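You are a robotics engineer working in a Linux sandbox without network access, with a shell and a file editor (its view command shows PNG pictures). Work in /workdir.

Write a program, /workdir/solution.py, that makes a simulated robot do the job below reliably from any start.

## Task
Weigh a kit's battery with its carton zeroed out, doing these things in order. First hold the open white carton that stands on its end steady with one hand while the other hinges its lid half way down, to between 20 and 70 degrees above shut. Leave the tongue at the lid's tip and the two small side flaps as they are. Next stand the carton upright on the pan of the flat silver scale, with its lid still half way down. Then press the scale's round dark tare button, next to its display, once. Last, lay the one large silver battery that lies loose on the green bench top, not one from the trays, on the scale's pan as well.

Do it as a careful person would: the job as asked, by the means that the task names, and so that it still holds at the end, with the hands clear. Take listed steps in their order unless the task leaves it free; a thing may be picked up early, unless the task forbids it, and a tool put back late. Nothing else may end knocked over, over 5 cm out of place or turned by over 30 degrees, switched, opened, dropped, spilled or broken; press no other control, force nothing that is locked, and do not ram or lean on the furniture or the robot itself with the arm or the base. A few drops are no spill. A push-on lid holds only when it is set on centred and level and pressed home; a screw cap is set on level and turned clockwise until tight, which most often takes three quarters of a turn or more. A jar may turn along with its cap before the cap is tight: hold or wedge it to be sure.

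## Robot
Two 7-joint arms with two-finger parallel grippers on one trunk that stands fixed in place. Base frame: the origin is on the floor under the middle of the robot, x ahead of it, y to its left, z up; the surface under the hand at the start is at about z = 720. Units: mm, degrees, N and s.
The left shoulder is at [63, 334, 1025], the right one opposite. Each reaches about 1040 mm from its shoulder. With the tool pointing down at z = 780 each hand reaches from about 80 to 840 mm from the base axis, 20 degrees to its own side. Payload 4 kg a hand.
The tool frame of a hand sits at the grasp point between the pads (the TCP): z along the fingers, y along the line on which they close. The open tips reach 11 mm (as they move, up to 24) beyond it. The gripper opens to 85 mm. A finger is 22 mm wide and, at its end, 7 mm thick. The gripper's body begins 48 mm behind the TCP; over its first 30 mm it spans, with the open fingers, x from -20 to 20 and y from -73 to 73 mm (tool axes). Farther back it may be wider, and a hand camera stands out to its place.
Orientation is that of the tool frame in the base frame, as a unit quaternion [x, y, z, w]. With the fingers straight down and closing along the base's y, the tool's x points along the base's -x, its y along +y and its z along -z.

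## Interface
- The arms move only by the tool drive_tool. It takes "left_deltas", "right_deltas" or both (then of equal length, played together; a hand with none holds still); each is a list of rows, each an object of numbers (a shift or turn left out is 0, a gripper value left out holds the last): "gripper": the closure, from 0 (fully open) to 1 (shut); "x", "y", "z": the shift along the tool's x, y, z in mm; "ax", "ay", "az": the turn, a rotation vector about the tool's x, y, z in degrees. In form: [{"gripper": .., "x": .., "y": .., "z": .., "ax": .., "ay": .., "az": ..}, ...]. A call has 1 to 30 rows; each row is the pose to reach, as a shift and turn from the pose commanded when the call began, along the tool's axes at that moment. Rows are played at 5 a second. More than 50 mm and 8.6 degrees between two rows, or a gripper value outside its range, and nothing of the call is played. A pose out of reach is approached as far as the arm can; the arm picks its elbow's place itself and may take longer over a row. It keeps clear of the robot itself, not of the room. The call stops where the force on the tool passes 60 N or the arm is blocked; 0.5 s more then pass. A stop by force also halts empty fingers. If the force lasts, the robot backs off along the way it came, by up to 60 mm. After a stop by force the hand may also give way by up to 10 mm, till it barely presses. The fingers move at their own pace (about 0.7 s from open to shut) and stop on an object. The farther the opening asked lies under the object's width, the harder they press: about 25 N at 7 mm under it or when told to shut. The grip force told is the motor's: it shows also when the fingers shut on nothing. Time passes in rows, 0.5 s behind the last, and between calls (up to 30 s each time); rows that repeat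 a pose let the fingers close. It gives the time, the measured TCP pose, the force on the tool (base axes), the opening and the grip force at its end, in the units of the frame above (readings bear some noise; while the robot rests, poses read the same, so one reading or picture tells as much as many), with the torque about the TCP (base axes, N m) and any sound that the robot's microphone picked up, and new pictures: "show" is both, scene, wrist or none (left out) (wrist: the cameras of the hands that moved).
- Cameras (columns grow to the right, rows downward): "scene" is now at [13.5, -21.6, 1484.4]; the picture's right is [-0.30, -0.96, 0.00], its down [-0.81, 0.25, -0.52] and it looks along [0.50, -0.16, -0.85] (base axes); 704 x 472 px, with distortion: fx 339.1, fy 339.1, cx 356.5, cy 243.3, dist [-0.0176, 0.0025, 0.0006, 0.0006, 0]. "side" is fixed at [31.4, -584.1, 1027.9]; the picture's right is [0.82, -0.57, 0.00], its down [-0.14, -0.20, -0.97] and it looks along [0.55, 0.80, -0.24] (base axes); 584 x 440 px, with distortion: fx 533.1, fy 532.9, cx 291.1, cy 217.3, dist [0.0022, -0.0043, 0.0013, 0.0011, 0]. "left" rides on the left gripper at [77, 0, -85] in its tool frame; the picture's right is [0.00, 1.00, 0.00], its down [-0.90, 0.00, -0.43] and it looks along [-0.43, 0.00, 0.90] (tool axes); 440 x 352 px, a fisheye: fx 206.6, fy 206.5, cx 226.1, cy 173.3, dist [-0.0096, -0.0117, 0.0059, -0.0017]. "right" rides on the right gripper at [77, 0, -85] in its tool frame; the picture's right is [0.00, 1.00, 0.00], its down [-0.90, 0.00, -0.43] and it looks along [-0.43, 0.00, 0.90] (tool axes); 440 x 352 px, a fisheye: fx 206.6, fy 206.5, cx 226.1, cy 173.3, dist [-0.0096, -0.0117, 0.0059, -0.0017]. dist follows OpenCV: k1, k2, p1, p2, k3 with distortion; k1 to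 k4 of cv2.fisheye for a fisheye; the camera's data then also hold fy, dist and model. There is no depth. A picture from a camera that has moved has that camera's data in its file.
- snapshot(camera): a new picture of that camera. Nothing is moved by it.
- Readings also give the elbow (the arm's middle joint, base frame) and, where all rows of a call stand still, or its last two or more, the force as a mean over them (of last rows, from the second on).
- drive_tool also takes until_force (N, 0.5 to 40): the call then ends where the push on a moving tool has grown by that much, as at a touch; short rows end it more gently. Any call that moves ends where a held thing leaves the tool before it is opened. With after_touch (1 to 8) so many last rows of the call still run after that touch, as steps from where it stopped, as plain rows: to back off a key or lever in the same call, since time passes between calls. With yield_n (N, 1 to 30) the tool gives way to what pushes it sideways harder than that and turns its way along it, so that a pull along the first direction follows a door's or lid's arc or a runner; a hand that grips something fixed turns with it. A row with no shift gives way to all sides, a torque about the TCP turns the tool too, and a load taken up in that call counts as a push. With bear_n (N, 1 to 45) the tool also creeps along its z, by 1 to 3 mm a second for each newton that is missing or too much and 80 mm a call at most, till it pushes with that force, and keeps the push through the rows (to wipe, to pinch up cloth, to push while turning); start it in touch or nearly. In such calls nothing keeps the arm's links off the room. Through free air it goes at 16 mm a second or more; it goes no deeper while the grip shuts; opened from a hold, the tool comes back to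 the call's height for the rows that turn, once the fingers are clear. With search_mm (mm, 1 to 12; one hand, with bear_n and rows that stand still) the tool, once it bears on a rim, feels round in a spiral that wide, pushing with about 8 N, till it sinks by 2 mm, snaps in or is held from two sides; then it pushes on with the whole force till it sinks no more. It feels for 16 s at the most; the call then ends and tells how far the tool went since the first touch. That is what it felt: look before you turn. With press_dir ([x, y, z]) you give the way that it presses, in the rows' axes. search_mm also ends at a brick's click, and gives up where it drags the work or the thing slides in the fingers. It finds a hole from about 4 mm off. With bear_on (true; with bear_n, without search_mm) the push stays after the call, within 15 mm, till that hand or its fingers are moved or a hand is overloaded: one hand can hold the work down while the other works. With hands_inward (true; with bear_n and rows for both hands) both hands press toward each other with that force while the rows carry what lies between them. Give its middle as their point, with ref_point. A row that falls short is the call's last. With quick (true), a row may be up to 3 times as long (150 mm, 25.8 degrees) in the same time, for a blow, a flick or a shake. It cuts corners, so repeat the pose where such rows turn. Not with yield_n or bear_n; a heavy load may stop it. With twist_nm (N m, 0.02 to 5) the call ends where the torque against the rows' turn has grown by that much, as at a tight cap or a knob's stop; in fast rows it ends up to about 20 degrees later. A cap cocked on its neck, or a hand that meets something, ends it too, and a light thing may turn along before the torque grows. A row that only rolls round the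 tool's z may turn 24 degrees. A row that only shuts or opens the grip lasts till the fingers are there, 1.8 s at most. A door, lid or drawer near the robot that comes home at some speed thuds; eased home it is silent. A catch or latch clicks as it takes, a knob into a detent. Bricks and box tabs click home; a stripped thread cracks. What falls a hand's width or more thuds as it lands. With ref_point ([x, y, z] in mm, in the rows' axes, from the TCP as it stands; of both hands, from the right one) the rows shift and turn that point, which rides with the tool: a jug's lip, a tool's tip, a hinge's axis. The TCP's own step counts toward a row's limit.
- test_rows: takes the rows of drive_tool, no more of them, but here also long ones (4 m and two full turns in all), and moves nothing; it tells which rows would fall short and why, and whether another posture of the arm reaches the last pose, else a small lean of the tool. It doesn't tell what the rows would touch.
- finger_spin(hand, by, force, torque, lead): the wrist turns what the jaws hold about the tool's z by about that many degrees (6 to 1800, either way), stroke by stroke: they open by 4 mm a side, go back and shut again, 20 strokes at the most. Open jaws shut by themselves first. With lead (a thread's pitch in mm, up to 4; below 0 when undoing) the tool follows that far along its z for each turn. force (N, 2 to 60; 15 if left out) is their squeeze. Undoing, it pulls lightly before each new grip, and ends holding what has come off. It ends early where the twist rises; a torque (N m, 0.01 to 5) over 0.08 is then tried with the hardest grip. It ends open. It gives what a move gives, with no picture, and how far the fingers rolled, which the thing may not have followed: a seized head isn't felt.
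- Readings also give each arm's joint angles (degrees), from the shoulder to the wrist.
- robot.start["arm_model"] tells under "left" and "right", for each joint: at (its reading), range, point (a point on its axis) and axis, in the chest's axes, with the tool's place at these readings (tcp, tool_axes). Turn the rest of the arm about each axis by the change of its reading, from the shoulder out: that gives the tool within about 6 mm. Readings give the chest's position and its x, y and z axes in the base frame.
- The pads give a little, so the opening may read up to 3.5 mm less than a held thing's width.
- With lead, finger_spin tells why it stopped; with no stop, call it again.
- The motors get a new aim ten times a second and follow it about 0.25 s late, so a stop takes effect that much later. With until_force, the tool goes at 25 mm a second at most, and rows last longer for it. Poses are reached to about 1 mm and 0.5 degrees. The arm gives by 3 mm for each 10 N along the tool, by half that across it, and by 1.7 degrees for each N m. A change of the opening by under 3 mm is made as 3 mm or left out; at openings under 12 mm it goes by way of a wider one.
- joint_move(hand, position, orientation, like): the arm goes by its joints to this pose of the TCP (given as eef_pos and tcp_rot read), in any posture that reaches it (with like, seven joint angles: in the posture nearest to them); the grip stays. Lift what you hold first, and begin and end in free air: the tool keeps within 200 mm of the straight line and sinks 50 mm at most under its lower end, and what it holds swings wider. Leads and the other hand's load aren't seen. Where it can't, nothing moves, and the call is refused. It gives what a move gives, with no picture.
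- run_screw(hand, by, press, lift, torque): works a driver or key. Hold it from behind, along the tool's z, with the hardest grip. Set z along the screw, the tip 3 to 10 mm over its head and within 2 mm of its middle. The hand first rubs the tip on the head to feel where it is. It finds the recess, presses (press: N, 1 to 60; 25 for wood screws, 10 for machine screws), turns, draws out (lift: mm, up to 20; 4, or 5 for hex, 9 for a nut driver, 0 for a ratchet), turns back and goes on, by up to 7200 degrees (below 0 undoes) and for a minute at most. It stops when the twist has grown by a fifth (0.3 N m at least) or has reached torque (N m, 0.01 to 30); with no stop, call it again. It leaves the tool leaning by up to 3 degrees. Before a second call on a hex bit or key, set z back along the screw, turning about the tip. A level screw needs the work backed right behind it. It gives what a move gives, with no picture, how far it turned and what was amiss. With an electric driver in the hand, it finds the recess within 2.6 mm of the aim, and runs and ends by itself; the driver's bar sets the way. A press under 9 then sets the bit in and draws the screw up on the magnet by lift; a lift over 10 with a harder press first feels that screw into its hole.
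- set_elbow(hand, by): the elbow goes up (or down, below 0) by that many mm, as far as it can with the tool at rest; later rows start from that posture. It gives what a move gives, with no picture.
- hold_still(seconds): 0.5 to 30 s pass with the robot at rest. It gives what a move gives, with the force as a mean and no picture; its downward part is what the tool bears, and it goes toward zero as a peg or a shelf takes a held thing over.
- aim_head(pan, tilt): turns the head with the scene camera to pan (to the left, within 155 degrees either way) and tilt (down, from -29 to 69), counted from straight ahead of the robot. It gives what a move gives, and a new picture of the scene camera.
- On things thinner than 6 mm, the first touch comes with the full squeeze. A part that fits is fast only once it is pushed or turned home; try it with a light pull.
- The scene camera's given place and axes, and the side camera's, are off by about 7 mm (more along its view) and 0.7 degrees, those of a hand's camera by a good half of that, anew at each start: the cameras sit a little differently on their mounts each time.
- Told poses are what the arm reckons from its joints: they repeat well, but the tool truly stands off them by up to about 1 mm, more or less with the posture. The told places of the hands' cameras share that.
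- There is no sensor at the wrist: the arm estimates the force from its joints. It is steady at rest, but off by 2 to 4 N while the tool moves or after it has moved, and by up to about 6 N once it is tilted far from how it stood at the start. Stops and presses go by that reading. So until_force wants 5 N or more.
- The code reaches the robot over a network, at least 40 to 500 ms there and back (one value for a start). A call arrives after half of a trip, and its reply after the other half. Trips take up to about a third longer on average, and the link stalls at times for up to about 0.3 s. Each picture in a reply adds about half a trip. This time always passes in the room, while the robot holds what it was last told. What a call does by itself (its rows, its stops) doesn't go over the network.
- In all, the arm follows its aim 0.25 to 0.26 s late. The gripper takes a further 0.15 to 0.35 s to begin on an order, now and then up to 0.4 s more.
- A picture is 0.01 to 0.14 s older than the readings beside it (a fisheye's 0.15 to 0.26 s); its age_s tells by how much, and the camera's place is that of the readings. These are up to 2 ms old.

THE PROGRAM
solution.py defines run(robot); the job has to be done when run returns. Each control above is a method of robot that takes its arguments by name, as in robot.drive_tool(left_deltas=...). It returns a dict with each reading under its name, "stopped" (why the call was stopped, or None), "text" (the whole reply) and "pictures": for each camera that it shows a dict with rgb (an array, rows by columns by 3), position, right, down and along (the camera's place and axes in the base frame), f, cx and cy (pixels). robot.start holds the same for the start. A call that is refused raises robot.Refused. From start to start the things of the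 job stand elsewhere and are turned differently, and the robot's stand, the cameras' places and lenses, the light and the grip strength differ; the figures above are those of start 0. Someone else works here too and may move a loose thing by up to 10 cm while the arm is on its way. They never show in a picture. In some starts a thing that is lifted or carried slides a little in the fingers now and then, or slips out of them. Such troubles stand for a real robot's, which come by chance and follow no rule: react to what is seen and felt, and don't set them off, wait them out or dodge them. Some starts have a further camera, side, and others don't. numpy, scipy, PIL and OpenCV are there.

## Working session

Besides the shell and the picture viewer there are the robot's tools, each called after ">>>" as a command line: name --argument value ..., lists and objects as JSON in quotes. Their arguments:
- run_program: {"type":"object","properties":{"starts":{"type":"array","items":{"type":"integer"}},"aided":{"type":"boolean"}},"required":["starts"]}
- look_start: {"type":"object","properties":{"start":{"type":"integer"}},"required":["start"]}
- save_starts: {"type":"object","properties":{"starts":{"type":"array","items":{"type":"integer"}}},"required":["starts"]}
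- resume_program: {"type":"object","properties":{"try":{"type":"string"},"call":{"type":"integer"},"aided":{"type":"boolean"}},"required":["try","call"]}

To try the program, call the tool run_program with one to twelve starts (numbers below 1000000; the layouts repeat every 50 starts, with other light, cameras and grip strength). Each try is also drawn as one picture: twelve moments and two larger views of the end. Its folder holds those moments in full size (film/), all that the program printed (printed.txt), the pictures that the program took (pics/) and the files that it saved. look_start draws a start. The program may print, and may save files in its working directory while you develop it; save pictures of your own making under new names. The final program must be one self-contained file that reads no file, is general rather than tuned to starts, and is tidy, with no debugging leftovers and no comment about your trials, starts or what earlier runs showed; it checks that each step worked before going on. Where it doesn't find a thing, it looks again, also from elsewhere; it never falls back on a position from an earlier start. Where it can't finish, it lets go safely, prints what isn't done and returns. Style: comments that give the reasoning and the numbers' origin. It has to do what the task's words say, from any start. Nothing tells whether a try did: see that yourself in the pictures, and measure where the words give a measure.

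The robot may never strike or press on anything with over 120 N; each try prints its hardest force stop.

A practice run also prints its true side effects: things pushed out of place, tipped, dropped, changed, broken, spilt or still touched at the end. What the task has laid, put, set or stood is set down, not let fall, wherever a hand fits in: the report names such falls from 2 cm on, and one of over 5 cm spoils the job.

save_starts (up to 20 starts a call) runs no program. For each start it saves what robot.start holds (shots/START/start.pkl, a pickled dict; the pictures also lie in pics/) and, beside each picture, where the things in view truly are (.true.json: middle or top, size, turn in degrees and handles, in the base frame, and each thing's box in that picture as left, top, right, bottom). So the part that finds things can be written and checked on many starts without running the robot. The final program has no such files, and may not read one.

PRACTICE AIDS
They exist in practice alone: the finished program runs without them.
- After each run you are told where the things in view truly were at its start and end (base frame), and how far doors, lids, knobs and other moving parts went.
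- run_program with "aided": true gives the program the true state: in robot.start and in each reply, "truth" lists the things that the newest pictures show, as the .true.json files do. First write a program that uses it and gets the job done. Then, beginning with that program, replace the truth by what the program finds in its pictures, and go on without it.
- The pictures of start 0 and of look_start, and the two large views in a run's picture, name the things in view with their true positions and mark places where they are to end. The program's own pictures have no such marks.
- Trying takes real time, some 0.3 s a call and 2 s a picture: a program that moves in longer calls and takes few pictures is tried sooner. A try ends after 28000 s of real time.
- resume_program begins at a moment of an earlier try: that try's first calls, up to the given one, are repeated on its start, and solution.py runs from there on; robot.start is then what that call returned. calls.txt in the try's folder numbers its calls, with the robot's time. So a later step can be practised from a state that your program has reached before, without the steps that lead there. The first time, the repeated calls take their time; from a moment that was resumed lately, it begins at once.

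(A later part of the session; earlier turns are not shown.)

>>> run_program --starts '[100,102,103,104,105,106,107,108,110,111,112,113]'

```text
start 100: the program ran to its end; ended at 310 s after 220 calls; force stops 0; side effects: none; picture: runs/019_start100/film.png
truly, at the start (base frame, mm): bar-marked carton middle [408.0, 95.0, 769.0], turned -93.0 degrees; bar-marked carton lid middle [424.0, 94.0, 827.0], turned to 118.0 degrees (shut 0.0, open 150.0); packing scale pan top [618.0, 130.0, 738.0], turned -90.0 degrees; packing scale tare button middle [514.0, 75.0, 739.0], slid to -0.0 (shut 0.0, open 2.0); large battery middle [242.0, -104.0, 724.0], turned -113.0 degrees; sealed kit carton middle [530.0, 350.0, 731.0], turned 170.0 degrees; rubber stamp middle [530.0, -30.0, 759.0], turned 95.0 degrees; bar-marked carton tongue middle [431.0, 94.0, 841.0], turned to 106.0 degrees (shut 18.0, open 108.0); bar-marked carton plain-side flap middle [408.0, 63.0, 824.0], turned to 100.0 degrees (shut 0.0, open 120.0); sealed kit carton middle [520.0, 480.0, 731.0], turned -175.0 degrees; ink pad middle [580.0, -150.0, 728.0], turned 90.0 degrees; kit tub lid middle [560.0, -335.0, 826.0], turned 90.0 degrees; bar-marked carton seam-side flap middle [412.0, 127.0, 824.0], turned to 100.0 degrees (shut 0.0, open 120.0); black parts bag middle [718.0, 431.0, 742.0]; parts scoop middle [720.0, -15.0, 741.0], turned -175.0 degrees; clear kit tub middle [560.0, -335.0, 770.0], turned 90.0 degrees
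truly, at the end (base frame, mm): bar-marked carton middle [640.0, 169.0, 787.0], turned -168.0 degrees; bar-marked carton lid middle [641.0, 165.0, 843.0], turned to 46.6 degrees (shut 0.0, open 150.0); packing scale pan top [618.0, 130.0, 738.0], turned -90.0 degrees; packing scale tare button middle [514.0, 75.0, 739.0], slid to -0.0 (shut 0.0, open 2.0); large battery middle [575.0, 117.0, 742.0], turned 90.0 degrees; kit tub lid middle [560.0, -335.0, 826.0], turned 90.0 degrees; sealed kit carton middle [530.0, 350.0, 731.0], turned 170.0 degrees; clear kit tub middle [560.0, -335.0, 770.0], turned 90.0 degrees; bar-marked carton plain-side flap middle [609.0, 160.0, 842.0], turned to 99.2 degrees (shut 0.0, open 120.0); bar-marked carton tongue middle [638.0, 176.0, 855.0], turned to 106.1 degrees (shut 18.0, open 108.0); sealed kit carton middle [520.0, 480.0, 731.0], turned -175.0 degrees; ink pad middle [580.0, -150.0, 728.0], turned 90.0 degrees; rubber stamp middle [530.0, -30.0, 759.0], turned 95.0 degrees; bar-marked carton seam-side flap middle [672.0, 174.0, 842.0], turned to 99.2 degrees (shut 0.0, open 120.0); packing scale middle [600.0, 130.0, 729.0], turned -90.0 degrees; tester power switch middle [355.0, 647.0, 768.0], slid to -0.0 (shut 0.0, open 12.0)
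truly, parts that move: bar-marked carton lid turns from 0 (shut) to 150 (open) degrees: 118 at the start, 44.5 to 118 on the way, 46.6 at the end; packing scale tare button slides from 0 (shut) to 2 (open) mm: -0 at the start, -0 to -0 on the way, -0 at the end; bar-marked carton tongue turns from 18 (shut) to 108 (open) degrees: 106 at the start, 106 to 106.1 on the way, 106.1 at the end; bar-marked carton plain-side flap turns from 0 (shut) to 120 (open) degrees: 100 at the start, 99.2 to 100 on the way, 99.2 at the end; bar-marked carton seam-side flap turns from 0 (shut) to 120 (open) degrees: 100 at the start, 99.2 to 100 on the way, 99.2 at the end; tester power switch slides from 0 (shut) to 12 (open) mm: -0 at the start, -0 to -0 on the way, -0 at the end; test key slides from 0 (shut) to 4 (open) mm: -0 at the start, -0 to -0 on the way, -0 at the end; add key slides from 0 (shut) to 4 (open) mm: -0 at the start, -0 to -0 on the way, -0 at the end
Trouble: the carton is no longer seen in the fingers.
Trouble: the battery is not where it was.
Done: the carton stands on the pan with its lid at about 46 degrees, the scale is tared and the battery lies on the pan.

start 102: the program ran to its end; ended at 267 s after 200 calls; force stops 0; side effects: none; picture: runs/019_start102/film.png
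truly, at the start (base frame, mm): bar-marked carton middle [464.0, 21.0, 769.0], turned 1.0 degrees; bar-marked carton lid middle [464.0, 37.0, 827.0], turned to 118.0 degrees (shut 0.0, open 150.0); packing scale pan top [668.0, 180.0, 738.0], turned -90.0 degrees; packing scale tare button middle [564.0, 125.0, 739.0], slid to -0.0 (shut 0.0, open 2.0); large battery middle [383.0, -146.0, 724.0], turned 59.0 degrees; bar-marked carton tongue middle [464.0, 44.0, 841.0], turned to 106.0 degrees (shut 18.0, open 108.0); bar-marked carton plain-side flap middle [496.0, 24.0, 824.0], turned to 100.0 degrees (shut 0.0, open 120.0); kit tub lid middle [610.0, -285.0, 826.0], turned 90.0 degrees; bar-marked carton seam-side flap middle [432.0, 22.0, 824.0], turned to 100.0 degrees (shut 0.0, open 120.0); packing scale middle [650.0, 180.0, 729.0], turned -90.0 degrees; clear kit tub middle [610.0, -285.0, 770.0], turned 90.0 degrees; rubber stamp middle [580.0, 20.0, 759.0], turned 95.0 degrees; sealed kit carton middle [580.0, 400.0, 731.0], turned 170.0 degrees; ink pad middle [630.0, -100.0, 728.0], turned 90.0 degrees; sealed kit carton middle [570.0, 530.0, 731.0], turned -175.0 degrees; lot card middle [800.0, -100.0, 720.0], turned 99.0 degrees
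truly, at the end (base frame, mm): bar-marked carton middle [690.0, 212.0, 787.0], turned 29.0 degrees; bar-marked carton lid middle [688.0, 216.0, 843.0], turned to 46.9 degrees (shut 0.0, open 150.0); packing scale pan top [668.0, 180.0, 738.0], turned -90.0 degrees; packing scale tare button middle [564.0, 125.0, 739.0], slid to -0.0 (shut 0.0, open 2.0); large battery middle [628.0, 167.0, 742.0], turned 90.0 degrees; kit tub lid middle [610.0, -285.0, 826.0], turned 90.0 degrees; clear kit tub middle [610.0, -285.0, 770.0], turned 90.0 degrees; sealed kit carton middle [580.0, 400.0, 731.0], turned 170.0 degrees; bar-marked carton seam-side flap middle [661.0, 198.0, 842.0], turned to 99.2 degrees (shut 0.0, open 120.0); bar-marked carton tongue middle [694.0, 206.0, 855.0], turned to 106.1 degrees (shut 18.0, open 108.0); bar-marked carton plain-side flap middle [717.0, 229.0, 842.0], turned to 99.2 degrees (shut 0.0, open 120.0); sealed kit carton middle [570.0, 530.0, 731.0], turned -175.0 degrees; ink pad middle [630.0, -100.0, 728.0], turned 90.0 degrees; packing scale middle [650.0, 180.0, 729.0], turned -90.0 degrees; rubber stamp middle [580.0, 20.0, 759.0], turned 95.0 degrees; tester power switch middle [405.0, 697.0, 768.0], slid to -0.0 (shut 0.0, open 12.0)
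truly, parts that move: bar-marked carton lid turns from 0 (shut) to 150 (open) degrees: 118 at the start, 45.2 to 118 on the way, 46.9 at the end; packing scale tare button slides from 0 (shut) to 2 (open) mm: -0 at the start, -0 to -0 on the way, -0 at the end; bar-marked carton tongue turns from 18 (shut) to 108 (open) degrees: 106 at the start, 106 to 106.1 on the way, 106.1 at the end; bar-marked carton plain-side flap turns from 0 (shut) to 120 (open) degrees: 100 at the start, 99.2 to 100 on the way, 99.2 at the end; bar-marked carton seam-side flap turns from 0 (shut) to 120 (open) degrees: 100 at the start, 99.2 to 100 on the way, 99.2 at the end; tester power switch slides from 0 (shut) to 12 (open) mm: -0 at the start, -0 to -0 on the way, -0 at the end; test key slides from 0 (shut) to 4 (open) mm: -0 at the start, -0 to -0 on the way, -0 at the end
Trouble: the battery slipped out of the fingers.
Done: the carton stands on the pan with its lid at about 44 degrees, the scale is tared and the battery lies on the pan.

start 103: the program ran to its end; ended at 300 s after 182 calls; force stops 0; side effects: none; picture: runs/019_start103/film.png
truly, at the start (base frame, mm): bar-marked carton middle [438.0, 10.0, 769.0], turned -159.0 degrees; bar-marked carton lid middle [444.0, -4.0, 827.0], turned to 118.0 degrees (shut 0.0, open 150.0); packing scale pan top [618.0, 130.0, 738.0], turned -90.0 degrees; packing scale tare button middle [514.0, 75.0, 739.0], slid to -0.0 (shut 0.0, open 2.0); large battery middle [429.0, -215.0, 724.0], turned -75.0 degrees; bar-marked carton tongue middle [446.0, -11.0, 841.0], turned to 106.0 degrees (shut 18.0, open 108.0); bar-marked carton plain-side flap middle [409.0, -3.0, 824.0], turned to 100.0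 degrees (shut 0.0, open 120.0); bar-marked carton seam-side flap middle [469.0, 20.0, 824.0], turned to 100.0 degrees (shut 0.0, open 120.0); sealed kit carton middle [530.0, 350.0, 731.0], turned 170.0 degrees; kit tub lid middle [560.0, -335.0, 826.0], turned 90.0 degrees; rubber stamp middle [530.0, -30.0, 759.0], turned 95.0 degrees; packing scale middle [600.0, 130.0, 729.0], turned -90.0 degrees; ink pad middle [580.0, -150.0, 728.0], turned 90.0 degrees; sealed kit carton middle [520.0, 480.0, 731.0], turned -175.0 degrees; clear kit tub middle [560.0, -335.0, 770.0], turned 90.0 degrees; black parts bag middle [718.0, 431.0, 742.0]
truly, at the end (base frame, mm): bar-marked carton middle [643.0, 162.0, 787.0], turned -144.0 degrees; bar-marked carton lid middle [645.0, 158.0, 843.0], turned to 46.3 degrees (shut 0.0, open 150.0); packing scale pan top [618.0, 130.0, 738.0], turned -90.0 degrees; packing scale tare button middle [514.0, 75.0, 739.0], slid to -0.0 (shut 0.0, open 2.0); large battery middle [571.0, 111.0, 742.0], turned 90.0 degrees; kit tub lid middle [560.0, -335.0, 826.0], turned 90.0 degrees; sealed kit carton middle [530.0, 350.0, 731.0], turned 170.0 degrees; clear kit tub middle [560.0, -335.0, 770.0], turned 90.0 degrees; bar-marked carton tongue middle [638.0, 167.0, 854.0], turned to 106.1 degrees (shut 18.0, open 108.0); bar-marked carton plain-side flap middle [618.0, 141.0, 842.0], turned to 99.2 degrees (shut 0.0, open 120.0); sealed kit carton middle [520.0, 480.0, 731.0], turned -175.0 degrees; bar-marked carton seam-side flap middle [670.0, 179.0, 842.0], turned to 99.2 degrees (shut 0.0, open 120.0); ink pad middle [580.0, -150.0, 728.0], turned 90.0 degrees; rubber stamp middle [530.0, -30.0, 759.0], turned 95.0 degrees; packing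 scale middle [600.0, 130.0, 729.0], turned -90.0 degrees; tester power switch middle [355.0, 647.0, 768.0], slid to -0.0 (shut 0.0, open 12.0)
truly, parts that move: bar-marked carton lid turns from 0 (shut) to 150 (open) degrees: 118 at the start, 44.6 to 118 on the way, 46.3 at the end; packing scale tare button slides from 0 (shut) to 2 (open) mm: -0 at the start, -0 to -0 on the way, -0 at the end; bar-marked carton tongue turns from 18 (shut) to 108 (open) degrees: 106 at the start, 106 to 106.1 on the way, 106.1 at the end; bar-marked carton plain-side flap turns from 0 (shut) to 120 (open) degrees: 100 at the start, 99.2 to 100 on the way, 99.2 at the end; bar-marked carton seam-side flap turns from 0 (shut) to 120 (open) degrees: 100 at the start, 99.2 to 100 on the way, 99.2 at the end; tester power switch slides from 0 (shut) to 12 (open) mm: -0 at the start, -0 to -0 on the way, -0 at the end; test key slides from 0 (shut) to 4 (open) mm: -0 at the start, -0 to -0 on the way, -0 at the end
Done: the carton stands on the pan with its lid at about 45 degrees, the scale is tared and the battery lies on the pan.

start 104: the program ran to its end; ended at 371 s after 247 calls; force stops 0; side effects: none; picture: runs/019_start104/film.png
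truly, at the start (base frame, mm): bar-marked carton middle [470.0, 4.0, 769.0], turned 33.0 degrees; bar-marked carton lid middle [461.0, 17.0, 827.0], turned to 118.0 degrees (shut 0.0, open 150.0); packing scale pan top [668.0, 80.0, 738.0], turned -90.0 degrees; packing scale tare button middle [564.0, 25.0, 739.0], slid to -0.0 (shut 0.0, open 2.0); large battery middle [492.0, -115.0, 724.0], turned -104.0 degrees; sealed kit carton middle [580.0, 300.0, 731.0], turned 170.0 degrees; kit tub lid middle [610.0, -385.0, 826.0], turned 90.0 degrees; sealed kit carton middle [570.0, 430.0, 731.0], turned -175.0 degrees; bar-marked carton seam-side flap middle [442.0, -12.0, 824.0], turned to 100.0 degrees (shut 0.0, open 120.0); clear kit tub middle [610.0, -385.0, 770.0], turned 90.0 degrees; bar-marked carton plain-side flap middle [496.0, 23.0, 824.0], turned to 100.0 degrees (shut 0.0, open 120.0); bar-marked carton tongue middle [457.0, 23.0, 841.0], turned to 106.0 degrees (shut 18.0, open 108.0); rubber stamp middle [580.0, -80.0, 759.0], turned 95.0 degrees; ink pad middle [630.0, -200.0, 728.0], turned 90.0 degrees; black parts bag middle [768.0, 381.0, 742.0]; packing scale middle [650.0, 80.0, 729.0], turned -90.0 degrees
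truly, at the end (base frame, mm): bar-marked carton middle [697.0, 106.0, 787.0], turned 47.0 degrees; bar-marked carton lid middle [693.0, 110.0, 843.0], turned to 48.5 degrees (shut 0.0, open 150.0); packing scale pan top [668.0, 80.0, 738.0], turned -90.0 degrees; packing scale tare button middle [564.0, 25.0, 739.0], slid to -0.0 (shut 0.0, open 2.0); large battery middle [639.0, 71.0, 742.0], turned 74.0 degrees; kit tub lid middle [610.0, -385.0, 826.0], turned 90.0 degrees; sealed kit carton middle [580.0, 300.0, 731.0], turned 170.0 degrees; sealed kit carton middle [570.0, 430.0, 731.0], turned -175.0 degrees; rubber stamp middle [580.0, -80.0, 759.0], turned 95.0 degrees; clear kit tub middle [610.0, -385.0, 770.0], turned 90.0 degrees; tester power switch middle [405.0, 597.0, 768.0], slid to -0.0 (shut 0.0, open 12.0); ink pad middle [630.0, -200.0, 728.0], turned 90.0 degrees; test key middle [404.0, 652.0, 765.0], slid to -0.0 (shut 0.0, open 4.0); bar-marked carton seam-side flap middle [673.0, 84.0, 842.0], turned to 99.4 degrees (shut 0.0, open 120.0); bar-marked carton tongue middle [701.0, 102.0, 855.0], turned to 106.1 degrees (shut 18.0, open 108.0); charger tester middle [380.0, 650.0, 746.0], turned 90.0 degrees
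truly, parts that move: bar-marked carton lid turns from 0 (shut) to 150 (open) degrees: 118 at the start, 47.2 to 118 on the way, 48.5 at the end; packing scale tare button slides from 0 (shut) to 2 (open) mm: -0 at the start, -0 to -0 on the way, -0 at the end; bar-marked carton seam-side flap turns from 0 (shut) to 120 (open) degrees: 100 at the start, 99.4 to 100 on the way, 99.4 at the end; bar-marked carton plain-side flap turns from 0 (shut) to 120 (open) degrees: 100 at the start, 99.4 to 100 on the way, 99.4 at the end; bar-marked carton tongue turns from 18 (shut) to 108 (open) degrees: 106 at the start, 106 to 106.1 on the way, 106.1 at the end; tester power switch slides from 0 (shut) to 12 (open) mm: -0 at the start, -0 to -0 on the way, -0 at the end; test key slides from 0 (shut) to 4 (open) mm: -0 at the start, -0 to -0 on the way, -0 at the end; add key slides from 0 (shut) to 4 (open) mm: -0 at the start, -0 to -0 on the way, -0 at the end
Trouble: the battery has slid in the fingers.
Done: the carton stands on the pan with its lid at about 49 degrees, the scale is tared and the battery lies on the pan.

start 105: the program ran to its end; ended at 288 s after 166 calls; force stops 0; side effects: none; picture: runs/019_start105/film.png
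truly, at the start (base frame, mm): bar-marked carton middle [418.0, 7.0, 769.0], turned 154.0 degrees; bar-marked carton lid middle [411.0, -7.0, 827.0], turned to 118.0 degrees (shut 0.0, open 150.0); packing scale pan top [668.0, 130.0, 738.0], turned -90.0 degrees; packing scale tare button middle [564.0, 75.0, 739.0], slid to -0.0 (shut 0.0, open 2.0); large battery middle [335.0, -121.0, 724.0], turned 130.0 degrees; kit tub lid middle [610.0, -335.0, 826.0], turned 90.0 degrees; bar-marked carton tongue middle [408.0, -14.0, 841.0], turned to 106.0 degrees (shut 18.0, open 108.0); bar-marked carton plain-side flap middle [388.0, 19.0, 824.0], turned to 100.0 degrees (shut 0.0, open 120.0); bar-marked carton seam-side flap middle [446.0, -9.0, 824.0], turned to 100.0 degrees (shut 0.0, open 120.0); clear kit tub middle [610.0, -335.0, 770.0], turned 90.0 degrees; packing scale middle [650.0, 130.0, 729.0], turned -90.0 degrees; sealed kit carton middle [580.0, 350.0, 731.0], turned 170.0 degrees; ink pad middle [630.0, -150.0, 728.0], turned 90.0 degrees; rubber stamp middle [580.0, -30.0, 759.0], turned 95.0 degrees; sealed kit carton middle [570.0, 480.0, 731.0], turned -175.0 degrees; tape dispenser middle [790.0, -340.0, 756.0], turned 114.0 degrees
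truly, at the end (base frame, mm): bar-marked carton middle [694.0, 162.0, 787.0], turned -160.0 degrees; bar-marked carton lid middle [696.0, 158.0, 843.0], turned to 48.9 degrees (shut 0.0, open 150.0); packing scale pan top [668.0, 130.0, 738.0], turned -90.0 degrees; packing scale tare button middle [564.0, 75.0, 739.0], slid to -0.0 (shut 0.0, open 2.0); large battery middle [621.0, 107.0, 742.0], turned 90.0 degrees; kit tub lid middle [610.0, -335.0, 826.0], turned 90.0 degrees; sealed kit carton middle [580.0, 350.0, 731.0], turned 170.0 degrees; clear kit tub middle [610.0, -335.0, 770.0], turned 90.0 degrees; sealed kit carton middle [570.0, 480.0, 731.0], turned -175.0 degrees; bar-marked carton tongue middle [692.0, 168.0, 855.0], turned to 106.2 degrees (shut 18.0, open 108.0); rubber stamp middle [580.0, -30.0, 759.0], turned 95.0 degrees; ink pad middle [630.0, -150.0, 728.0], turned 90.0 degrees; tester power switch middle [405.0, 647.0, 768.0], slid to -0.0 (shut 0.0, open 12.0); packing scale middle [650.0, 130.0, 729.0], turned -90.0 degrees; test key middle [404.0, 702.0, 765.0], slid to -0.0 (shut 0.0, open 4.0)
truly, parts that move: bar-marked carton lid turns from 0 (shut) to 150 (open) degrees: 118 at the start, 46.7 to 118 on the way, 48.9 at the end; packing scale tare button slides from 0 (shut) to 2 (open) mm: -0 at the start, -0 to -0 on the way, -0 at the end; bar-marked carton tongue turns from 18 (shut) to 108 (open) degrees: 106 at the start, 106 to 106.2 on the way, 106.2 at the end; bar-marked carton plain-side flap turns from 0 (shut) to 120 (open) degrees: 100 at the start, 99.1 to 100 on the way, 99.1 at the end; bar-marked carton seam-side flap turns from 0 (shut) to 120 (open) degrees: 100 at the start, 99.1 to 100 on the way, 99.1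 at the end; tester power switch slides from 0 (shut) to 12 (open) mm: -0 at the start, -0 to -0 on the way, -0 at the end; test key slides from 0 (shut) to 4 (open) mm: -0 at the start, -0 to -0 on the way, -0 at the end; add key slides from 0 (shut) to 4 (open) mm: -0 at the start, -0 to -0 on the way, -0 at the end
Done: the carton stands on the pan with its lid at about 48 degrees, the scale is tared and the battery lies on the pan.

start 106: the program ran to its end; ended at 272 s after 179 calls; force stops 0; side effects: none; picture: runs/019_start106/film.png
truly, at the start (base frame, mm): bar-marked carton middle [399.0, -27.0, 769.0], turned -14.0 degrees; bar-marked carton lid middle [403.0, -12.0, 827.0], turned to 118.0 degrees (shut 0.0, open 150.0); packing scale pan top [618.0, 130.0, 738.0], turned -90.0 degrees; packing scale tare button middle [514.0, 75.0, 739.0], slid to -0.0 (shut 0.0, open 2.0); large battery middle [436.0, -130.0, 724.0], turned 11.0 degrees; kit tub lid middle [560.0, -335.0, 826.0], turned 90.0 degrees; sealed kit carton middle [530.0, 350.0, 731.0], turned 170.0 degrees; bar-marked carton tongue middle [404.0, -5.0, 841.0], turned to 106.0 degrees (shut 18.0, open 108.0); packing scale middle [600.0, 130.0, 729.0], turned -90.0 degrees; bar-marked carton plain-side flap middle [431.0, -33.0, 824.0], turned to 100.0 degrees (shut 0.0, open 120.0); clear kit tub middle [560.0, -335.0, 770.0], turned 90.0 degrees; bar-marked carton seam-side flap middle [368.0, -17.0, 824.0], turned to 100.0 degrees (shut 0.0, open 120.0); sealed kit carton middle [520.0, 480.0, 731.0], turned -175.0 degrees; ink pad middle [580.0, -150.0, 728.0], turned 90.0 degrees; rubber stamp middle [530.0, -30.0, 759.0], turned 95.0 degrees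; black parts bag middle [718.0, 431.0, 742.0]
truly, at the end (base frame, mm): bar-marked carton middle [647.0, 169.0, 787.0], turned 16.0 degrees; bar-marked carton lid middle [645.0, 174.0, 844.0], turned to 50.9 degrees (shut 0.0, open 150.0); packing scale pan top [618.0, 130.0, 738.0], turned -90.0 degrees; packing scale tare button middle [514.0, 75.0, 739.0], slid to -0.0 (shut 0.0, open 2.0); large battery middle [578.0, 115.0, 742.0], turned 91.0 degrees; kit tub lid middle [560.0, -335.0, 826.0], turned 90.0 degrees; sealed kit carton middle [530.0, 350.0, 731.0], turned 170.0 degrees; clear kit tub middle [560.0, -335.0, 770.0], turned 90.0 degrees; sealed kit carton middle [520.0, 480.0, 731.0], turned -175.0 degrees; bar-marked carton tongue middle [648.0, 164.0, 856.0], turned to 106.2 degrees (shut 18.0, open 108.0); ink pad middle [580.0, -150.0, 728.0], turned 90.0 degrees; rubber stamp middle [530.0, -30.0, 759.0], turned 95.0 degrees; bar-marked carton plain-side flap middle [677.0, 180.0, 842.0], turned to 99.0 degrees (shut 0.0, open 120.0); packing scale middle [600.0, 130.0, 729.0], turned -90.0 degrees; tester power switch middle [355.0, 647.0, 768.0], slid to -0.0 (shut 0.0, open 12.0); black parts bag middle [718.0, 431.0, 742.0]
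truly, parts that move: bar-marked carton lid turns from 0 (shut) to 150 (open) degrees: 118 at the start, 48.7 to 118 on the way, 50.9 at the end; packing scale tare button slides from 0 (shut) to 2 (open) mm: -0 at the start, -0 to -0 on the way, -0 at the end; bar-marked carton tongue turns from 18 (shut) to 108 (open) degrees: 106 at the start, 106 to 106.2 on the way, 106.2 at the end; bar-marked carton plain-side flap turns from 0 (shut) to 120 (open) degrees: 100 at the start, 99 to 100 on the way, 99 at the end; bar-marked carton seam-side flap turns from 0 (shut) to 120 (open) degrees: 100 at the start, 99 to 100 on the way, 99 at the end; tester power switch slides from 0 (shut) to 12 (open) mm: -0 at the start, -0 to -0 on the way, -0 at the end; test key slides from 0 (shut) to 4 (open) mm: -0 at the start, -0 to -0 on the way, -0 at the end
Done: the carton stands on the pan with its lid at about 50 degrees, the scale is tared and the battery lies on the pan.

start 107: the program ran to its end; ended at 196 s after 155 calls; force stops 0; side effects: none; picture: runs/019_start107/film.png
truly, at the start (base frame, mm): bar-marked carton middle [440.0, 165.0, 769.0], turned 25.0 degrees; bar-marked carton lid middle [433.0, 179.0, 827.0], turned to 118.0 degrees (shut 0.0, open 150.0); packing scale pan top [618.0, 180.0, 738.0], turned -90.0 degrees; packing scale tare button middle [514.0, 125.0, 739.0], slid to -0.0 (shut 0.0, open 2.0); large battery middle [275.0, -22.0, 724.0], turned 14.0 degrees; kit tub lid middle [560.0, -285.0, 826.0], turned 90.0 degrees; rubber stamp middle [530.0, 20.0, 759.0], turned 95.0 degrees; ink pad middle [580.0, -100.0, 728.0], turned 90.0 degrees; sealed kit carton middle [530.0, 400.0, 731.0], turned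 170.0 degrees; clear kit tub middle [560.0, -285.0, 770.0], turned 90.0 degrees; sealed kit carton middle [520.0, 530.0, 731.0], turned -175.0 degrees; bar-marked carton seam-side flap middle [410.0, 153.0, 824.0], turned to 100.0 degrees (shut 0.0, open 120.0); bar-marked carton plain-side flap middle [468.0, 181.0, 824.0], turned to 100.0 degrees (shut 0.0, open 120.0); bar-marked carton tongue middle [430.0, 186.0, 841.0], turned to 106.0 degrees (shut 18.0, open 108.0); parts scoop middle [720.0, 35.0, 741.0], turned -175.0 degrees; black parts bag middle [718.0, 481.0, 742.0]
truly, at the end (base frame, mm): bar-marked carton middle [644.0, 215.0, 787.0], turned 26.0 degrees; bar-marked carton lid middle [642.0, 219.0, 843.0], turned to 42.0 degrees (shut 0.0, open 150.0); packing scale pan top [618.0, 180.0, 738.0], turned -90.0 degrees; packing scale tare button middle [514.0, 125.0, 739.0], slid to -0.0 (shut 0.0, open 2.0); large battery middle [570.0, 159.0, 742.0], turned 90.0 degrees; kit tub lid middle [560.0, -285.0, 826.0], turned 90.0 degrees; clear kit tub middle [560.0, -285.0, 770.0], turned 90.0 degrees; sealed kit carton middle [530.0, 400.0, 731.0], turned 170.0 degrees; bar-marked carton tongue middle [647.0, 208.0, 853.0], turned to 106.1 degrees (shut 18.0, open 108.0); sealed kit carton middle [520.0, 530.0, 731.0], turned -175.0 degrees; ink pad middle [580.0, -100.0, 728.0], turned 90.0 degrees; packing scale middle [600.0, 180.0, 729.0], turned -90.0 degrees; rubber stamp middle [530.0, 20.0, 759.0], turned 95.0 degrees; tape dispenser middle [740.0, -290.0, 756.0], turned 114.0 degrees; black parts bag middle [718.0, 481.0, 742.0]; tester power switch middle [355.0, 697.0, 768.0], slid to -0.0 (shut 0.0, open 12.0)
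truly, parts that move: bar-marked carton lid turns from 0 (shut) to 150 (open) degrees: 118 at the start, 40.7 to 118 on the way, 42 at the end; packing scale tare button slides from 0 (shut) to 2 (open) mm: -0 at the start, -0 to -0 on the way, -0 at the end; bar-marked carton seam-side flap turns from 0 (shut) to 120 (open) degrees: 100 at the start, 99.4 to 100 on the way, 99.4 at the end; bar-marked carton plain-side flap turns from 0 (shut) to 120 (open) degrees: 100 at the start, 99.4 to 100 on the way, 99.4 at the end; bar-marked carton tongue turns from 18 (shut) to 108 (open) degrees: 106 at the start, 106 to 106.1 on the way, 106.1 at the end; tester power switch slides from 0 (shut) to 12 (open) mm: -0 at the start, -0 to -0 on the way, -0 at the end; test key slides from 0 (shut) to 4 (open) mm: -0 at the start, -0 to -0 on the way, -0 at the end
Done: the carton stands on the pan with its lid at about 40 degrees, the scale is tared and the battery lies on the pan.

start 108: the program ran to its end; ended at 262 s after 154 calls; force stops 0; side effects: none; picture: runs/019_start108/film.png
truly, at the start (base frame, mm): bar-marked carton middle [427.0, 128.0, 769.0], turned 55.0 degrees; bar-marked carton lid middle [414.0, 137.0, 827.0], turned to 118.0 degrees (shut 0.0, open 150.0); packing scale pan top [618.0, 180.0, 738.0], turned -90.0 degrees; packing scale tare button middle [514.0, 125.0, 739.0], slid to -0.0 (shut 0.0, open 2.0); large battery middle [320.0, 69.0, 724.0], turned 135.0 degrees; rubber stamp middle [530.0, 20.0, 759.0], turned 95.0 degrees; sealed kit carton middle [530.0, 400.0, 731.0], turned 170.0 degrees; kit tub lid middle [560.0, -285.0, 826.0], turned 90.0 degrees; ink pad middle [580.0, -100.0, 728.0],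 turned 90.0 degrees; bar-marked carton seam-side flap middle [407.0, 103.0, 824.0], turned to 100.0 degrees (shut 0.0, open 120.0); bar-marked carton plain-side flap middle [444.0, 155.0, 824.0], turned to 100.0 degrees (shut 0.0, open 120.0); bar-marked carton tongue middle [408.0, 141.0, 841.0], turned to 106.0 degrees (shut 18.0, open 108.0); clear kit tub middle [560.0, -285.0, 770.0], turned 90.0 degrees; sealed kit carton middle [520.0, 530.0, 731.0], turned -175.0 degrees; parts scoop middle [720.0, 35.0, 741.0], turned -175.0 degrees; packing scale middle [600.0, 180.0, 729.0], turned -90.0 degrees
truly, at the end (base frame, mm): bar-marked carton middle [646.0, 207.0, 787.0], turned 130.0 degrees; bar-marked carton lid middle [642.0, 204.0, 844.0], turned to 51.7 degrees (shut 0.0, open 150.0); packing scale pan top [618.0, 180.0, 738.0], turned -90.0 degrees; packing scale tare button middle [514.0, 125.0, 739.0], slid to -0.0 (shut 0.0, open 2.0); large battery middle [609.0, 131.0, 742.0], turned 0.0 degrees; kit tub lid middle [560.0, -285.0, 826.0], turned 90.0 degrees; clear kit tub middle [560.0, -285.0, 770.0], turned 90.0 degrees; bar-marked carton plain-side flap middle [623.0, 230.0, 842.0], turned to 99.1 degrees (shut 0.0, open 120.0); sealed kit carton middle [530.0, 400.0, 731.0], turned 170.0 degrees; bar-marked carton tongue middle [650.0, 210.0, 856.0], turned to 106.2 degrees (shut 18.0, open 108.0); bar-marked carton seam-side flap middle [665.0, 181.0, 842.0], turned to 99.1 degrees (shut 0.0, open 120.0); sealed kit carton middle [520.0, 530.0, 731.0], turned -175.0 degrees; ink pad middle [580.0, -100.0, 728.0], turned 90.0 degrees; packing scale middle [600.0, 180.0, 729.0], turned -90.0 degrees; rubber stamp middle [530.0, 20.0, 759.0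], turned 95.0 degrees; tape dispenser middle [740.0, -290.0, 756.0], turned 114.0 degrees
truly, parts that move: bar-marked carton lid turns from 0 (shut) to 150 (open) degrees: 118 at the start, 49.9 to 118 on the way, 51.7 at the end; packing scale tare button slides from 0 (shut) to 2 (open) mm: -0 at the start, -0 to -0 on the way, -0 at the end; bar-marked carton seam-side flap turns from 0 (shut) to 120 (open) degrees: 100 at the start, 99.1 to 100 on the way, 99.1 at the end; bar-marked carton plain-side flap turns from 0 (shut) to 120 (open) degrees: 100 at the start, 99.1 to 100 on the way, 99.1 at the end; bar-marked carton tongue turns from 18 (shut) to 108 (open) degrees: 106 at the start, 106 to 106.2 on the way, 106.2 at the end; tester power switch slides from 0 (shut) to 12 (open) mm: -0 at the start, -0 to -0 on the way, -0 at the end
Done: the carton stands on the pan with its lid at about 51 degrees, the scale is tared and the battery lies on the pan.

start 110: the program ran to its end; ended at 254 s after 157 calls; force stops 0; side effects: none; picture: runs/019_start110/film.png
truly, at the start (base frame, mm): bar-marked carton middle [481.0, 58.0, 769.0], turned 29.0 degrees; bar-marked carton lid middle [474.0, 72.0, 827.0], turned to 118.0 degrees (shut 0.0, open 150.0); packing scale pan top [668.0, 130.0, 738.0], turned -90.0 degrees; packing scale tare button middle [564.0, 75.0, 739.0], slid to -0.0 (shut 0.0, open 2.0); large battery middle [414.0, -242.0, 724.0], turned -72.0 degrees; bar-marked carton tongue middle [470.0, 78.0, 841.0], turned to 106.0 degrees (shut 18.0, open 108.0); kit tub lid middle [610.0, -335.0, 826.0], turned 90.0 degrees; rubber stamp middle [580.0, -30.0, 759.0], turned 95.0 degrees; sealed kit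 carton middle [580.0, 350.0, 731.0], turned 170.0 degrees; clear kit tub middle [610.0, -335.0, 770.0], turned 90.0 degrees; ink pad middle [630.0, -150.0, 728.0], turned 90.0 degrees; packing scale middle [650.0, 130.0, 729.0], turned -90.0 degrees
truly, at the end (base frame, mm): bar-marked carton middle [696.0, 159.0, 787.0], turned 29.0 degrees; bar-marked carton lid middle [694.0, 163.0, 843.0], turned to 46.2 degrees (shut 0.0, open 150.0); packing scale pan top [668.0, 130.0, 738.0], turned -90.0 degrees; packing scale tare button middle [564.0, 75.0, 739.0], slid to -0.0 (shut 0.0, open 2.0); large battery middle [630.0, 115.0, 742.0], turned 89.0 degrees; kit tub lid middle [610.0, -335.0, 826.0], turned 90.0 degrees; sealed kit carton middle [580.0, 350.0, 731.0], turned 170.0 degrees; clear kit tub middle [610.0, -335.0, 770.0], turned 90.0 degrees; sealed kit carton middle [570.0, 480.0, 731.0], turned -175.0 degrees; rubber stamp middle [580.0, -30.0, 759.0], turned 95.0 degrees; bar-marked carton tongue middle [699.0, 153.0, 854.0], turned to 106.1 degrees (shut 18.0, open 108.0); ink pad middle [630.0, -150.0, 728.0], turned 90.0 degrees; tester power switch middle [405.0, 647.0, 768.0], slid to -0.0 (shut 0.0, open 12.0); packing scale middle [650.0, 130.0, 729.0], turned -90.0 degrees; test key middle [404.0, 702.0, 765.0], slid to -0.0 (shut 0.0, open 4.0)
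truly, parts that move: bar-marked carton lid turns from 0 (shut) to 150 (open) degrees: 118 at the start, 44.6 to 118 on the way, 46.2 at the end; packing scale tare button slides from 0 (shut) to 2 (open) mm: -0 at the start, -0 to -0 on the way, -0 at the end; bar-marked carton tongue turns from 18 (shut) to 108 (open) degrees: 106 at the start, 106 to 106.1 on the way, 106.1 at the end; tester power switch slides from 0 (shut) to 12 (open) mm: -0 at the start, -0 to -0 on the way, -0 at the end; test key slides from 0 (shut) to 4 (open) mm: -0 at the start, -0 to -0 on the way, -0 at the end; add key slides from 0 (shut) to 4 (open) mm: -0 at the start, -0 to -0 on the way, -0 at the end; bar-marked carton seam-side flap turns from 0 (shut) to 120 (open) degrees: 100 at the start, 99.3 to 100 on the way, 99.3 at the end; bar-marked carton plain-side flap turns from 0 (shut) to 120 (open) degrees: 100 at the start, 99.3 to 100 on the way, 99.3 at the end
Done: the carton stands on the pan with its lid at about 42 degrees, the scale is tared and the battery lies on the pan.

start 111: the program ran to its end; ended at 283 s after 174 calls; force stops 0; side effects: none; picture: runs/019_start111/film.png
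truly, at the start (base frame, mm): bar-marked carton middle [479.0, 12.0, 769.0], turned -65.0 degrees; bar-marked carton lid middle [493.0, 19.0, 827.0], turned to 118.0 degrees (shut 0.0, open 150.0); packing scale pan top [718.0, 130.0, 738.0], turned -90.0 degrees; packing scale tare button middle [614.0, 75.0, 739.0], slid to -0.0 (shut 0.0, open 2.0); large battery middle [357.0, -116.0, 724.0], turned -35.0 degrees; bar-marked carton plain-side flap middle [495.0, -16.0, 824.0], turned to 100.0 degrees (shut 0.0, open 120.0); bar-marked carton tongue middle [500.0, 22.0, 841.0], turned to 106.0 degrees (shut 18.0, open 108.0); kit tub lid middle [660.0, -335.0, 826.0], turned 90.0 degrees; bar-marked carton seam-side flap middle [467.0, 42.0, 824.0], turned to 100.0 degrees (shut 0.0, open 120.0); clear kit tub middle [660.0, -335.0, 770.0], turned 90.0 degrees; rubber stamp middle [630.0, -30.0, 759.0], turned 95.0 degrees; ink pad middle [680.0, -150.0, 728.0], turned 90.0 degrees; sealed kit carton middle [630.0, 350.0, 731.0], turned 170.0 degrees; sealed kit carton middle [620.0, 480.0, 731.0], turned -175.0 degrees; packing scale middle [700.0, 130.0, 729.0], turned -90.0 degrees
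truly, at the end (base frame, mm): bar-marked carton middle [741.0, 158.0, 787.0], turned -139.0 degrees; bar-marked carton lid middle [743.0, 154.0, 843.0], turned to 47.9 degrees (shut 0.0, open 150.0); packing scale pan top [718.0, 130.0, 738.0], turned -90.0 degrees; packing scale tare button middle [614.0, 75.0, 739.0], slid to -0.0 (shut 0.0, open 2.0); large battery middle [665.0, 109.0, 742.0], turned 90.0 degrees; kit tub lid middle [660.0, -335.0, 826.0], turned 90.0 degrees; sealed kit carton middle [630.0, 350.0, 731.0], turned 170.0 degrees; clear kit tub middle [660.0, -335.0, 770.0], turned 90.0 degrees; sealed kit carton middle [620.0, 480.0, 731.0], turned -175.0 degrees; rubber stamp middle [630.0, -30.0, 759.0], turned 95.0 degrees; tester power switch middle [455.0, 647.0, 768.0], slid to -0.0 (shut 0.0, open 12.0); bar-marked carton tongue middle [736.0, 163.0, 855.0], turned to 106.2 degrees (shut 18.0, open 108.0); bar-marked carton plain-side flap middle [718.0, 135.0, 842.0], turned to 99.0 degrees (shut 0.0, open 120.0); ink pad middle [680.0, -150.0, 728.0], turned 90.0 degrees; test key middle [454.0, 702.0, 765.0], slid to -0.0 (shut 0.0, open 4.0); packing scale middle [700.0, 130.0, 729.0], turned -90.0 degrees
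truly, parts that move: bar-marked carton lid turns from 0 (shut) to 150 (open) degrees: 118 at the start, 45.4 to 118 on the way, 47.9 at the end; packing scale tare button slides from 0 (shut) to 2 (open) mm: -0 at the start, -0 to -0 on the way, -0 at the end; bar-marked carton plain-side flap turns from 0 (shut) to 120 (open) degrees: 100 at the start, 99 to 100 on the way, 99 at the end; bar-marked carton tongue turns from 18 (shut) to 108 (open) degrees: 106 at the start, 106 to 106.2 on the way, 106.2 at the end; bar-marked carton seam-side flap turns from 0 (shut) to 120 (open) degrees: 100 at the start, 99.1 to 100 on the way, 99.1 at the end; tester power switch slides from 0 (shut) to 12 (open) mm: -0 at the start, -0 to -0 on the way, -0 at the end; test key slides from 0 (shut) to 4 (open) mm: -0 at the start, -0 to -0 on the way, -0 at the end; add key slides from 0 (shut) to 4 (open) mm: -0 at the start, -0 to -0 on the way, -0 at the end
Done: the carton stands on the pan with its lid at about 47 degrees, the scale is tared and the battery lies on the pan.

start 112: the program ran to its end; ended at 256 s after 189 calls; force stops 0; side effects: none; picture: runs/019_start112/film.png
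truly, at the start (base frame, mm): bar-marked carton middle [402.0, 68.0, 769.0], turned 12.0 degrees; bar-marked carton lid middle [399.0, 83.0, 827.0], turned to 118.0 degrees (shut 0.0, open 150.0); packing scale pan top [618.0, 130.0, 738.0], turned -90.0 degrees; packing scale tare button middle [514.0, 75.0, 739.0], slid to -0.0 (shut 0.0, open 2.0); large battery middle [413.0, -144.0, 724.0], turned 170.0 degrees; kit tub lid middle [560.0, -335.0, 826.0], turned 90.0 degrees; ink pad middle [580.0, -150.0, 728.0], turned 90.0 degrees; bar-marked carton tongue middle [397.0, 91.0, 841.0], turned to 106.0 degrees (shut 18.0, open 108.0); rubber stamp middle [530.0, -30.0, 759.0], turned 95.0 degrees; clear kit tub middle [560.0, -335.0, 770.0], turned 90.0 degrees; bar-marked carton plain-side flap middle [433.0, 77.0, 824.0], turned to 100.0 degrees (shut 0.0, open 120.0); bar-marked carton seam-side flap middle [370.0, 64.0, 824.0], turned to 100.0 degrees (shut 0.0, open 120.0); sealed kit carton middle [530.0, 350.0, 731.0], turned 170.0 degrees; packing scale middle [600.0, 130.0, 729.0], turned -90.0 degrees; lot card middle [750.0, -150.0, 720.0], turned 99.0 degrees; parts scoop middle [720.0, -15.0, 741.0], turned -175.0 degrees
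truly, at the end (base frame, mm): bar-marked carton middle [644.0, 163.0, 787.0], turned -34.0 degrees; bar-marked carton lid middle [646.0, 166.0, 843.0], turned to 42.4 degrees (shut 0.0, open 150.0); packing scale pan top [618.0, 130.0, 738.0], turned -90.0 degrees; packing scale tare button middle [514.0, 75.0, 739.0], slid to -0.0 (shut 0.0, open 2.0); large battery middle [576.0, 115.0, 742.0], turned 90.0 degrees; kit tub lid middle [560.0, -335.0, 826.0], turned 90.0 degrees; sealed kit carton middle [530.0, 350.0, 731.0], turned 170.0 degrees; clear kit tub middle [560.0, -335.0, 770.0], turned 90.0 degrees; bar-marked carton seam-side flap middle [619.0, 182.0, 842.0], turned to 99.4 degrees (shut 0.0, open 120.0); sealed kit carton middle [520.0, 480.0, 731.0], turned -175.0 degrees; bar-marked carton tongue middle [640.0, 156.0, 853.0], turned to 106.1 degrees (shut 18.0, open 108.0); ink pad middle [580.0, -150.0, 728.0], turned 90.0 degrees; rubber stamp middle [530.0, -30.0, 759.0], turned 95.0 degrees; bar-marked carton plain-side flap middle [672.0, 147.0, 842.0], turned to 99.4 degrees (shut 0.0, open 120.0); packing scale middle [600.0, 130.0, 729.0], turned -90.0 degrees; tester power switch middle [355.0, 647.0, 768.0], slid to -0.0 (shut 0.0, open 12.0)
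truly, parts that move: bar-marked carton lid turns from 0 (shut) to 150 (open) degrees: 118 at the start, 40.7 to 118 on the way, 42.4 at the end; packing scale tare button slides from 0 (shut) to 2 (open) mm: -0 at the start, -0 to -0 on the way, -0 at the end; bar-marked carton tongue turns from 18 (shut) to 108 (open) degrees: 106 at the start, 106 to 106.1 on the way, 106.1 at the end; bar-marked carton plain-side flap turns from 0 (shut) to 120 (open) degrees: 100 at the start, 99.4 to 100 on the way, 99.4 at the end; bar-marked carton seam-side flap turns from 0 (shut) to 120 (open) degrees: 100 at the start, 99.4 to 100 on the way, 99.4 at the end; tester power switch slides from 0 (shut) to 12 (open) mm: -0 at the start, -0 to -0 on the way, -0 at the end; test key slides from 0 (shut) to 4 (open) mm: -0 at the start, -0 to -0 on the way, -0 at the end; add key slides from 0 (shut) to 4 (open) mm: -0 at the start, -0 to -0 on the way, -0 at the end
Done: the carton stands on the pan with its lid at about 39 degrees, the scale is tared and the battery lies on the pan.

start 113: the program ran to its end; ended at 226 s after 154 calls; force stops 0; side effects: none; picture: runs/019_start113/film.png
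truly, at the start (base frame, mm): bar-marked carton middle [370.0, 100.0, 769.0], turned 90.0 degrees; bar-marked carton lid middle [354.0, 100.0, 827.0], turned to 118.0 degrees (shut 0.0, open 150.0); packing scale pan top [618.0, 130.0, 738.0], turned -90.0 degrees; packing scale tare button middle [514.0, 75.0, 739.0], slid to -0.0 (shut 0.0, open 2.0); large battery middle [424.0, 35.0, 724.0], turned 109.0 degrees; kit tub lid middle [560.0, -335.0, 826.0], turned 90.0 degrees; rubber stamp middle [530.0, -30.0, 759.0], turned 95.0 degrees; ink pad middle [580.0, -150.0, 728.0], turned 90.0 degrees; bar-marked carton plain-side flap middle [368.0, 132.0, 824.0], turned to 100.0 degrees (shut 0.0, open 120.0); clear kit tub middle [560.0, -335.0, 770.0], turned 90.0 degrees; bar-marked carton tongue middle [347.0, 100.0, 841.0], turned to 106.0 degrees (shut 18.0, open 108.0); bar-marked carton seam-side flap middle [368.0, 68.0, 824.0], turned to 100.0 degrees (shut 0.0, open 120.0); sealed kit carton middle [530.0, 350.0, 731.0], turned 170.0 degrees; parts scoop middle [720.0, -15.0, 741.0], turned -175.0 degrees; lot card middle [750.0, -150.0, 720.0], turned 99.0 degrees; packing scale middle [600.0, 130.0, 729.0], turned -90.0 degrees
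truly, at the end (base frame, mm): bar-marked carton middle [657.0, 150.0, 787.0], turned 106.0 degrees; bar-marked carton lid middle [653.0, 148.0, 843.0], turned to 47.2 degrees (shut 0.0, open 150.0); packing scale pan top [618.0, 130.0, 738.0], turned -90.0 degrees; packing scale tare button middle [514.0, 75.0, 739.0], slid to -0.0 (shut 0.0, open 2.0); large battery middle [608.0, 82.0, 742.0], turned -15.0 degrees; kit tub lid middle [560.0, -335.0, 826.0], turned 90.0 degrees; sealed kit carton middle [530.0, 350.0, 731.0], turned 170.0 degrees; clear kit tub middle [560.0, -335.0, 770.0], turned 90.0 degrees; sealed kit carton middle [520.0, 480.0, 731.0], turned -175.0 degrees; ink pad middle [580.0, -150.0, 728.0], turned 90.0 degrees; rubber stamp middle [530.0, -30.0, 759.0], turned 95.0 degrees; bar-marked carton tongue middle [663.0, 151.0, 855.0], turned to 106.1 degrees (shut 18.0, open 108.0); bar-marked carton seam-side flap middle [664.0, 118.0, 842.0], turned to 99.3 degrees (shut 0.0, open 120.0); packing scale middle [600.0, 130.0, 729.0], turned -90.0 degrees; tester power switch middle [355.0, 647.0, 768.0], slid to -0.0 (shut 0.0, open 12.0); black parts bag middle [718.0, 431.0, 742.0]
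truly, parts that move: bar-marked carton lid turns from 0 (shut) to 150 (open) degrees: 118 at the start, 45.9 to 118 on the way, 47.2 at the end; packing scale tare button slides from 0 (shut) to 2 (open) mm: -0 at the start, -0 to -0 on the way, -0 at the end; bar-marked carton plain-side flap turns from 0 (shut) to 120 (open) degrees: 100 at the start, 99.3 to 100 on the way, 99.3 at the end; bar-marked carton tongue turns from 18 (shut) to 108 (open) degrees: 106 at the start, 106 to 106.1 on the way, 106.1 at the end; bar-marked carton seam-side flap turns from 0 (shut) to 120 (open) degrees: 100 at the start, 99.3 to 100 on the way, 99.3 at the end; tester power switch slides from 0 (shut) to 12 (open) mm: -0 at the start, -0 to -0 on the way, -0 at the end; test key slides from 0 (shut) to 4 (open) mm: -0 at the start, -0 to -0 on the way, -0 at the end; add key slides from 0 (shut) to 4 (open) mm: -0 at the start, -0 to -0 on the way, -0 at the end
Done: the carton stands on the pan with its lid at about 47 degrees, the scale is tared and the battery lies on the pan.
```

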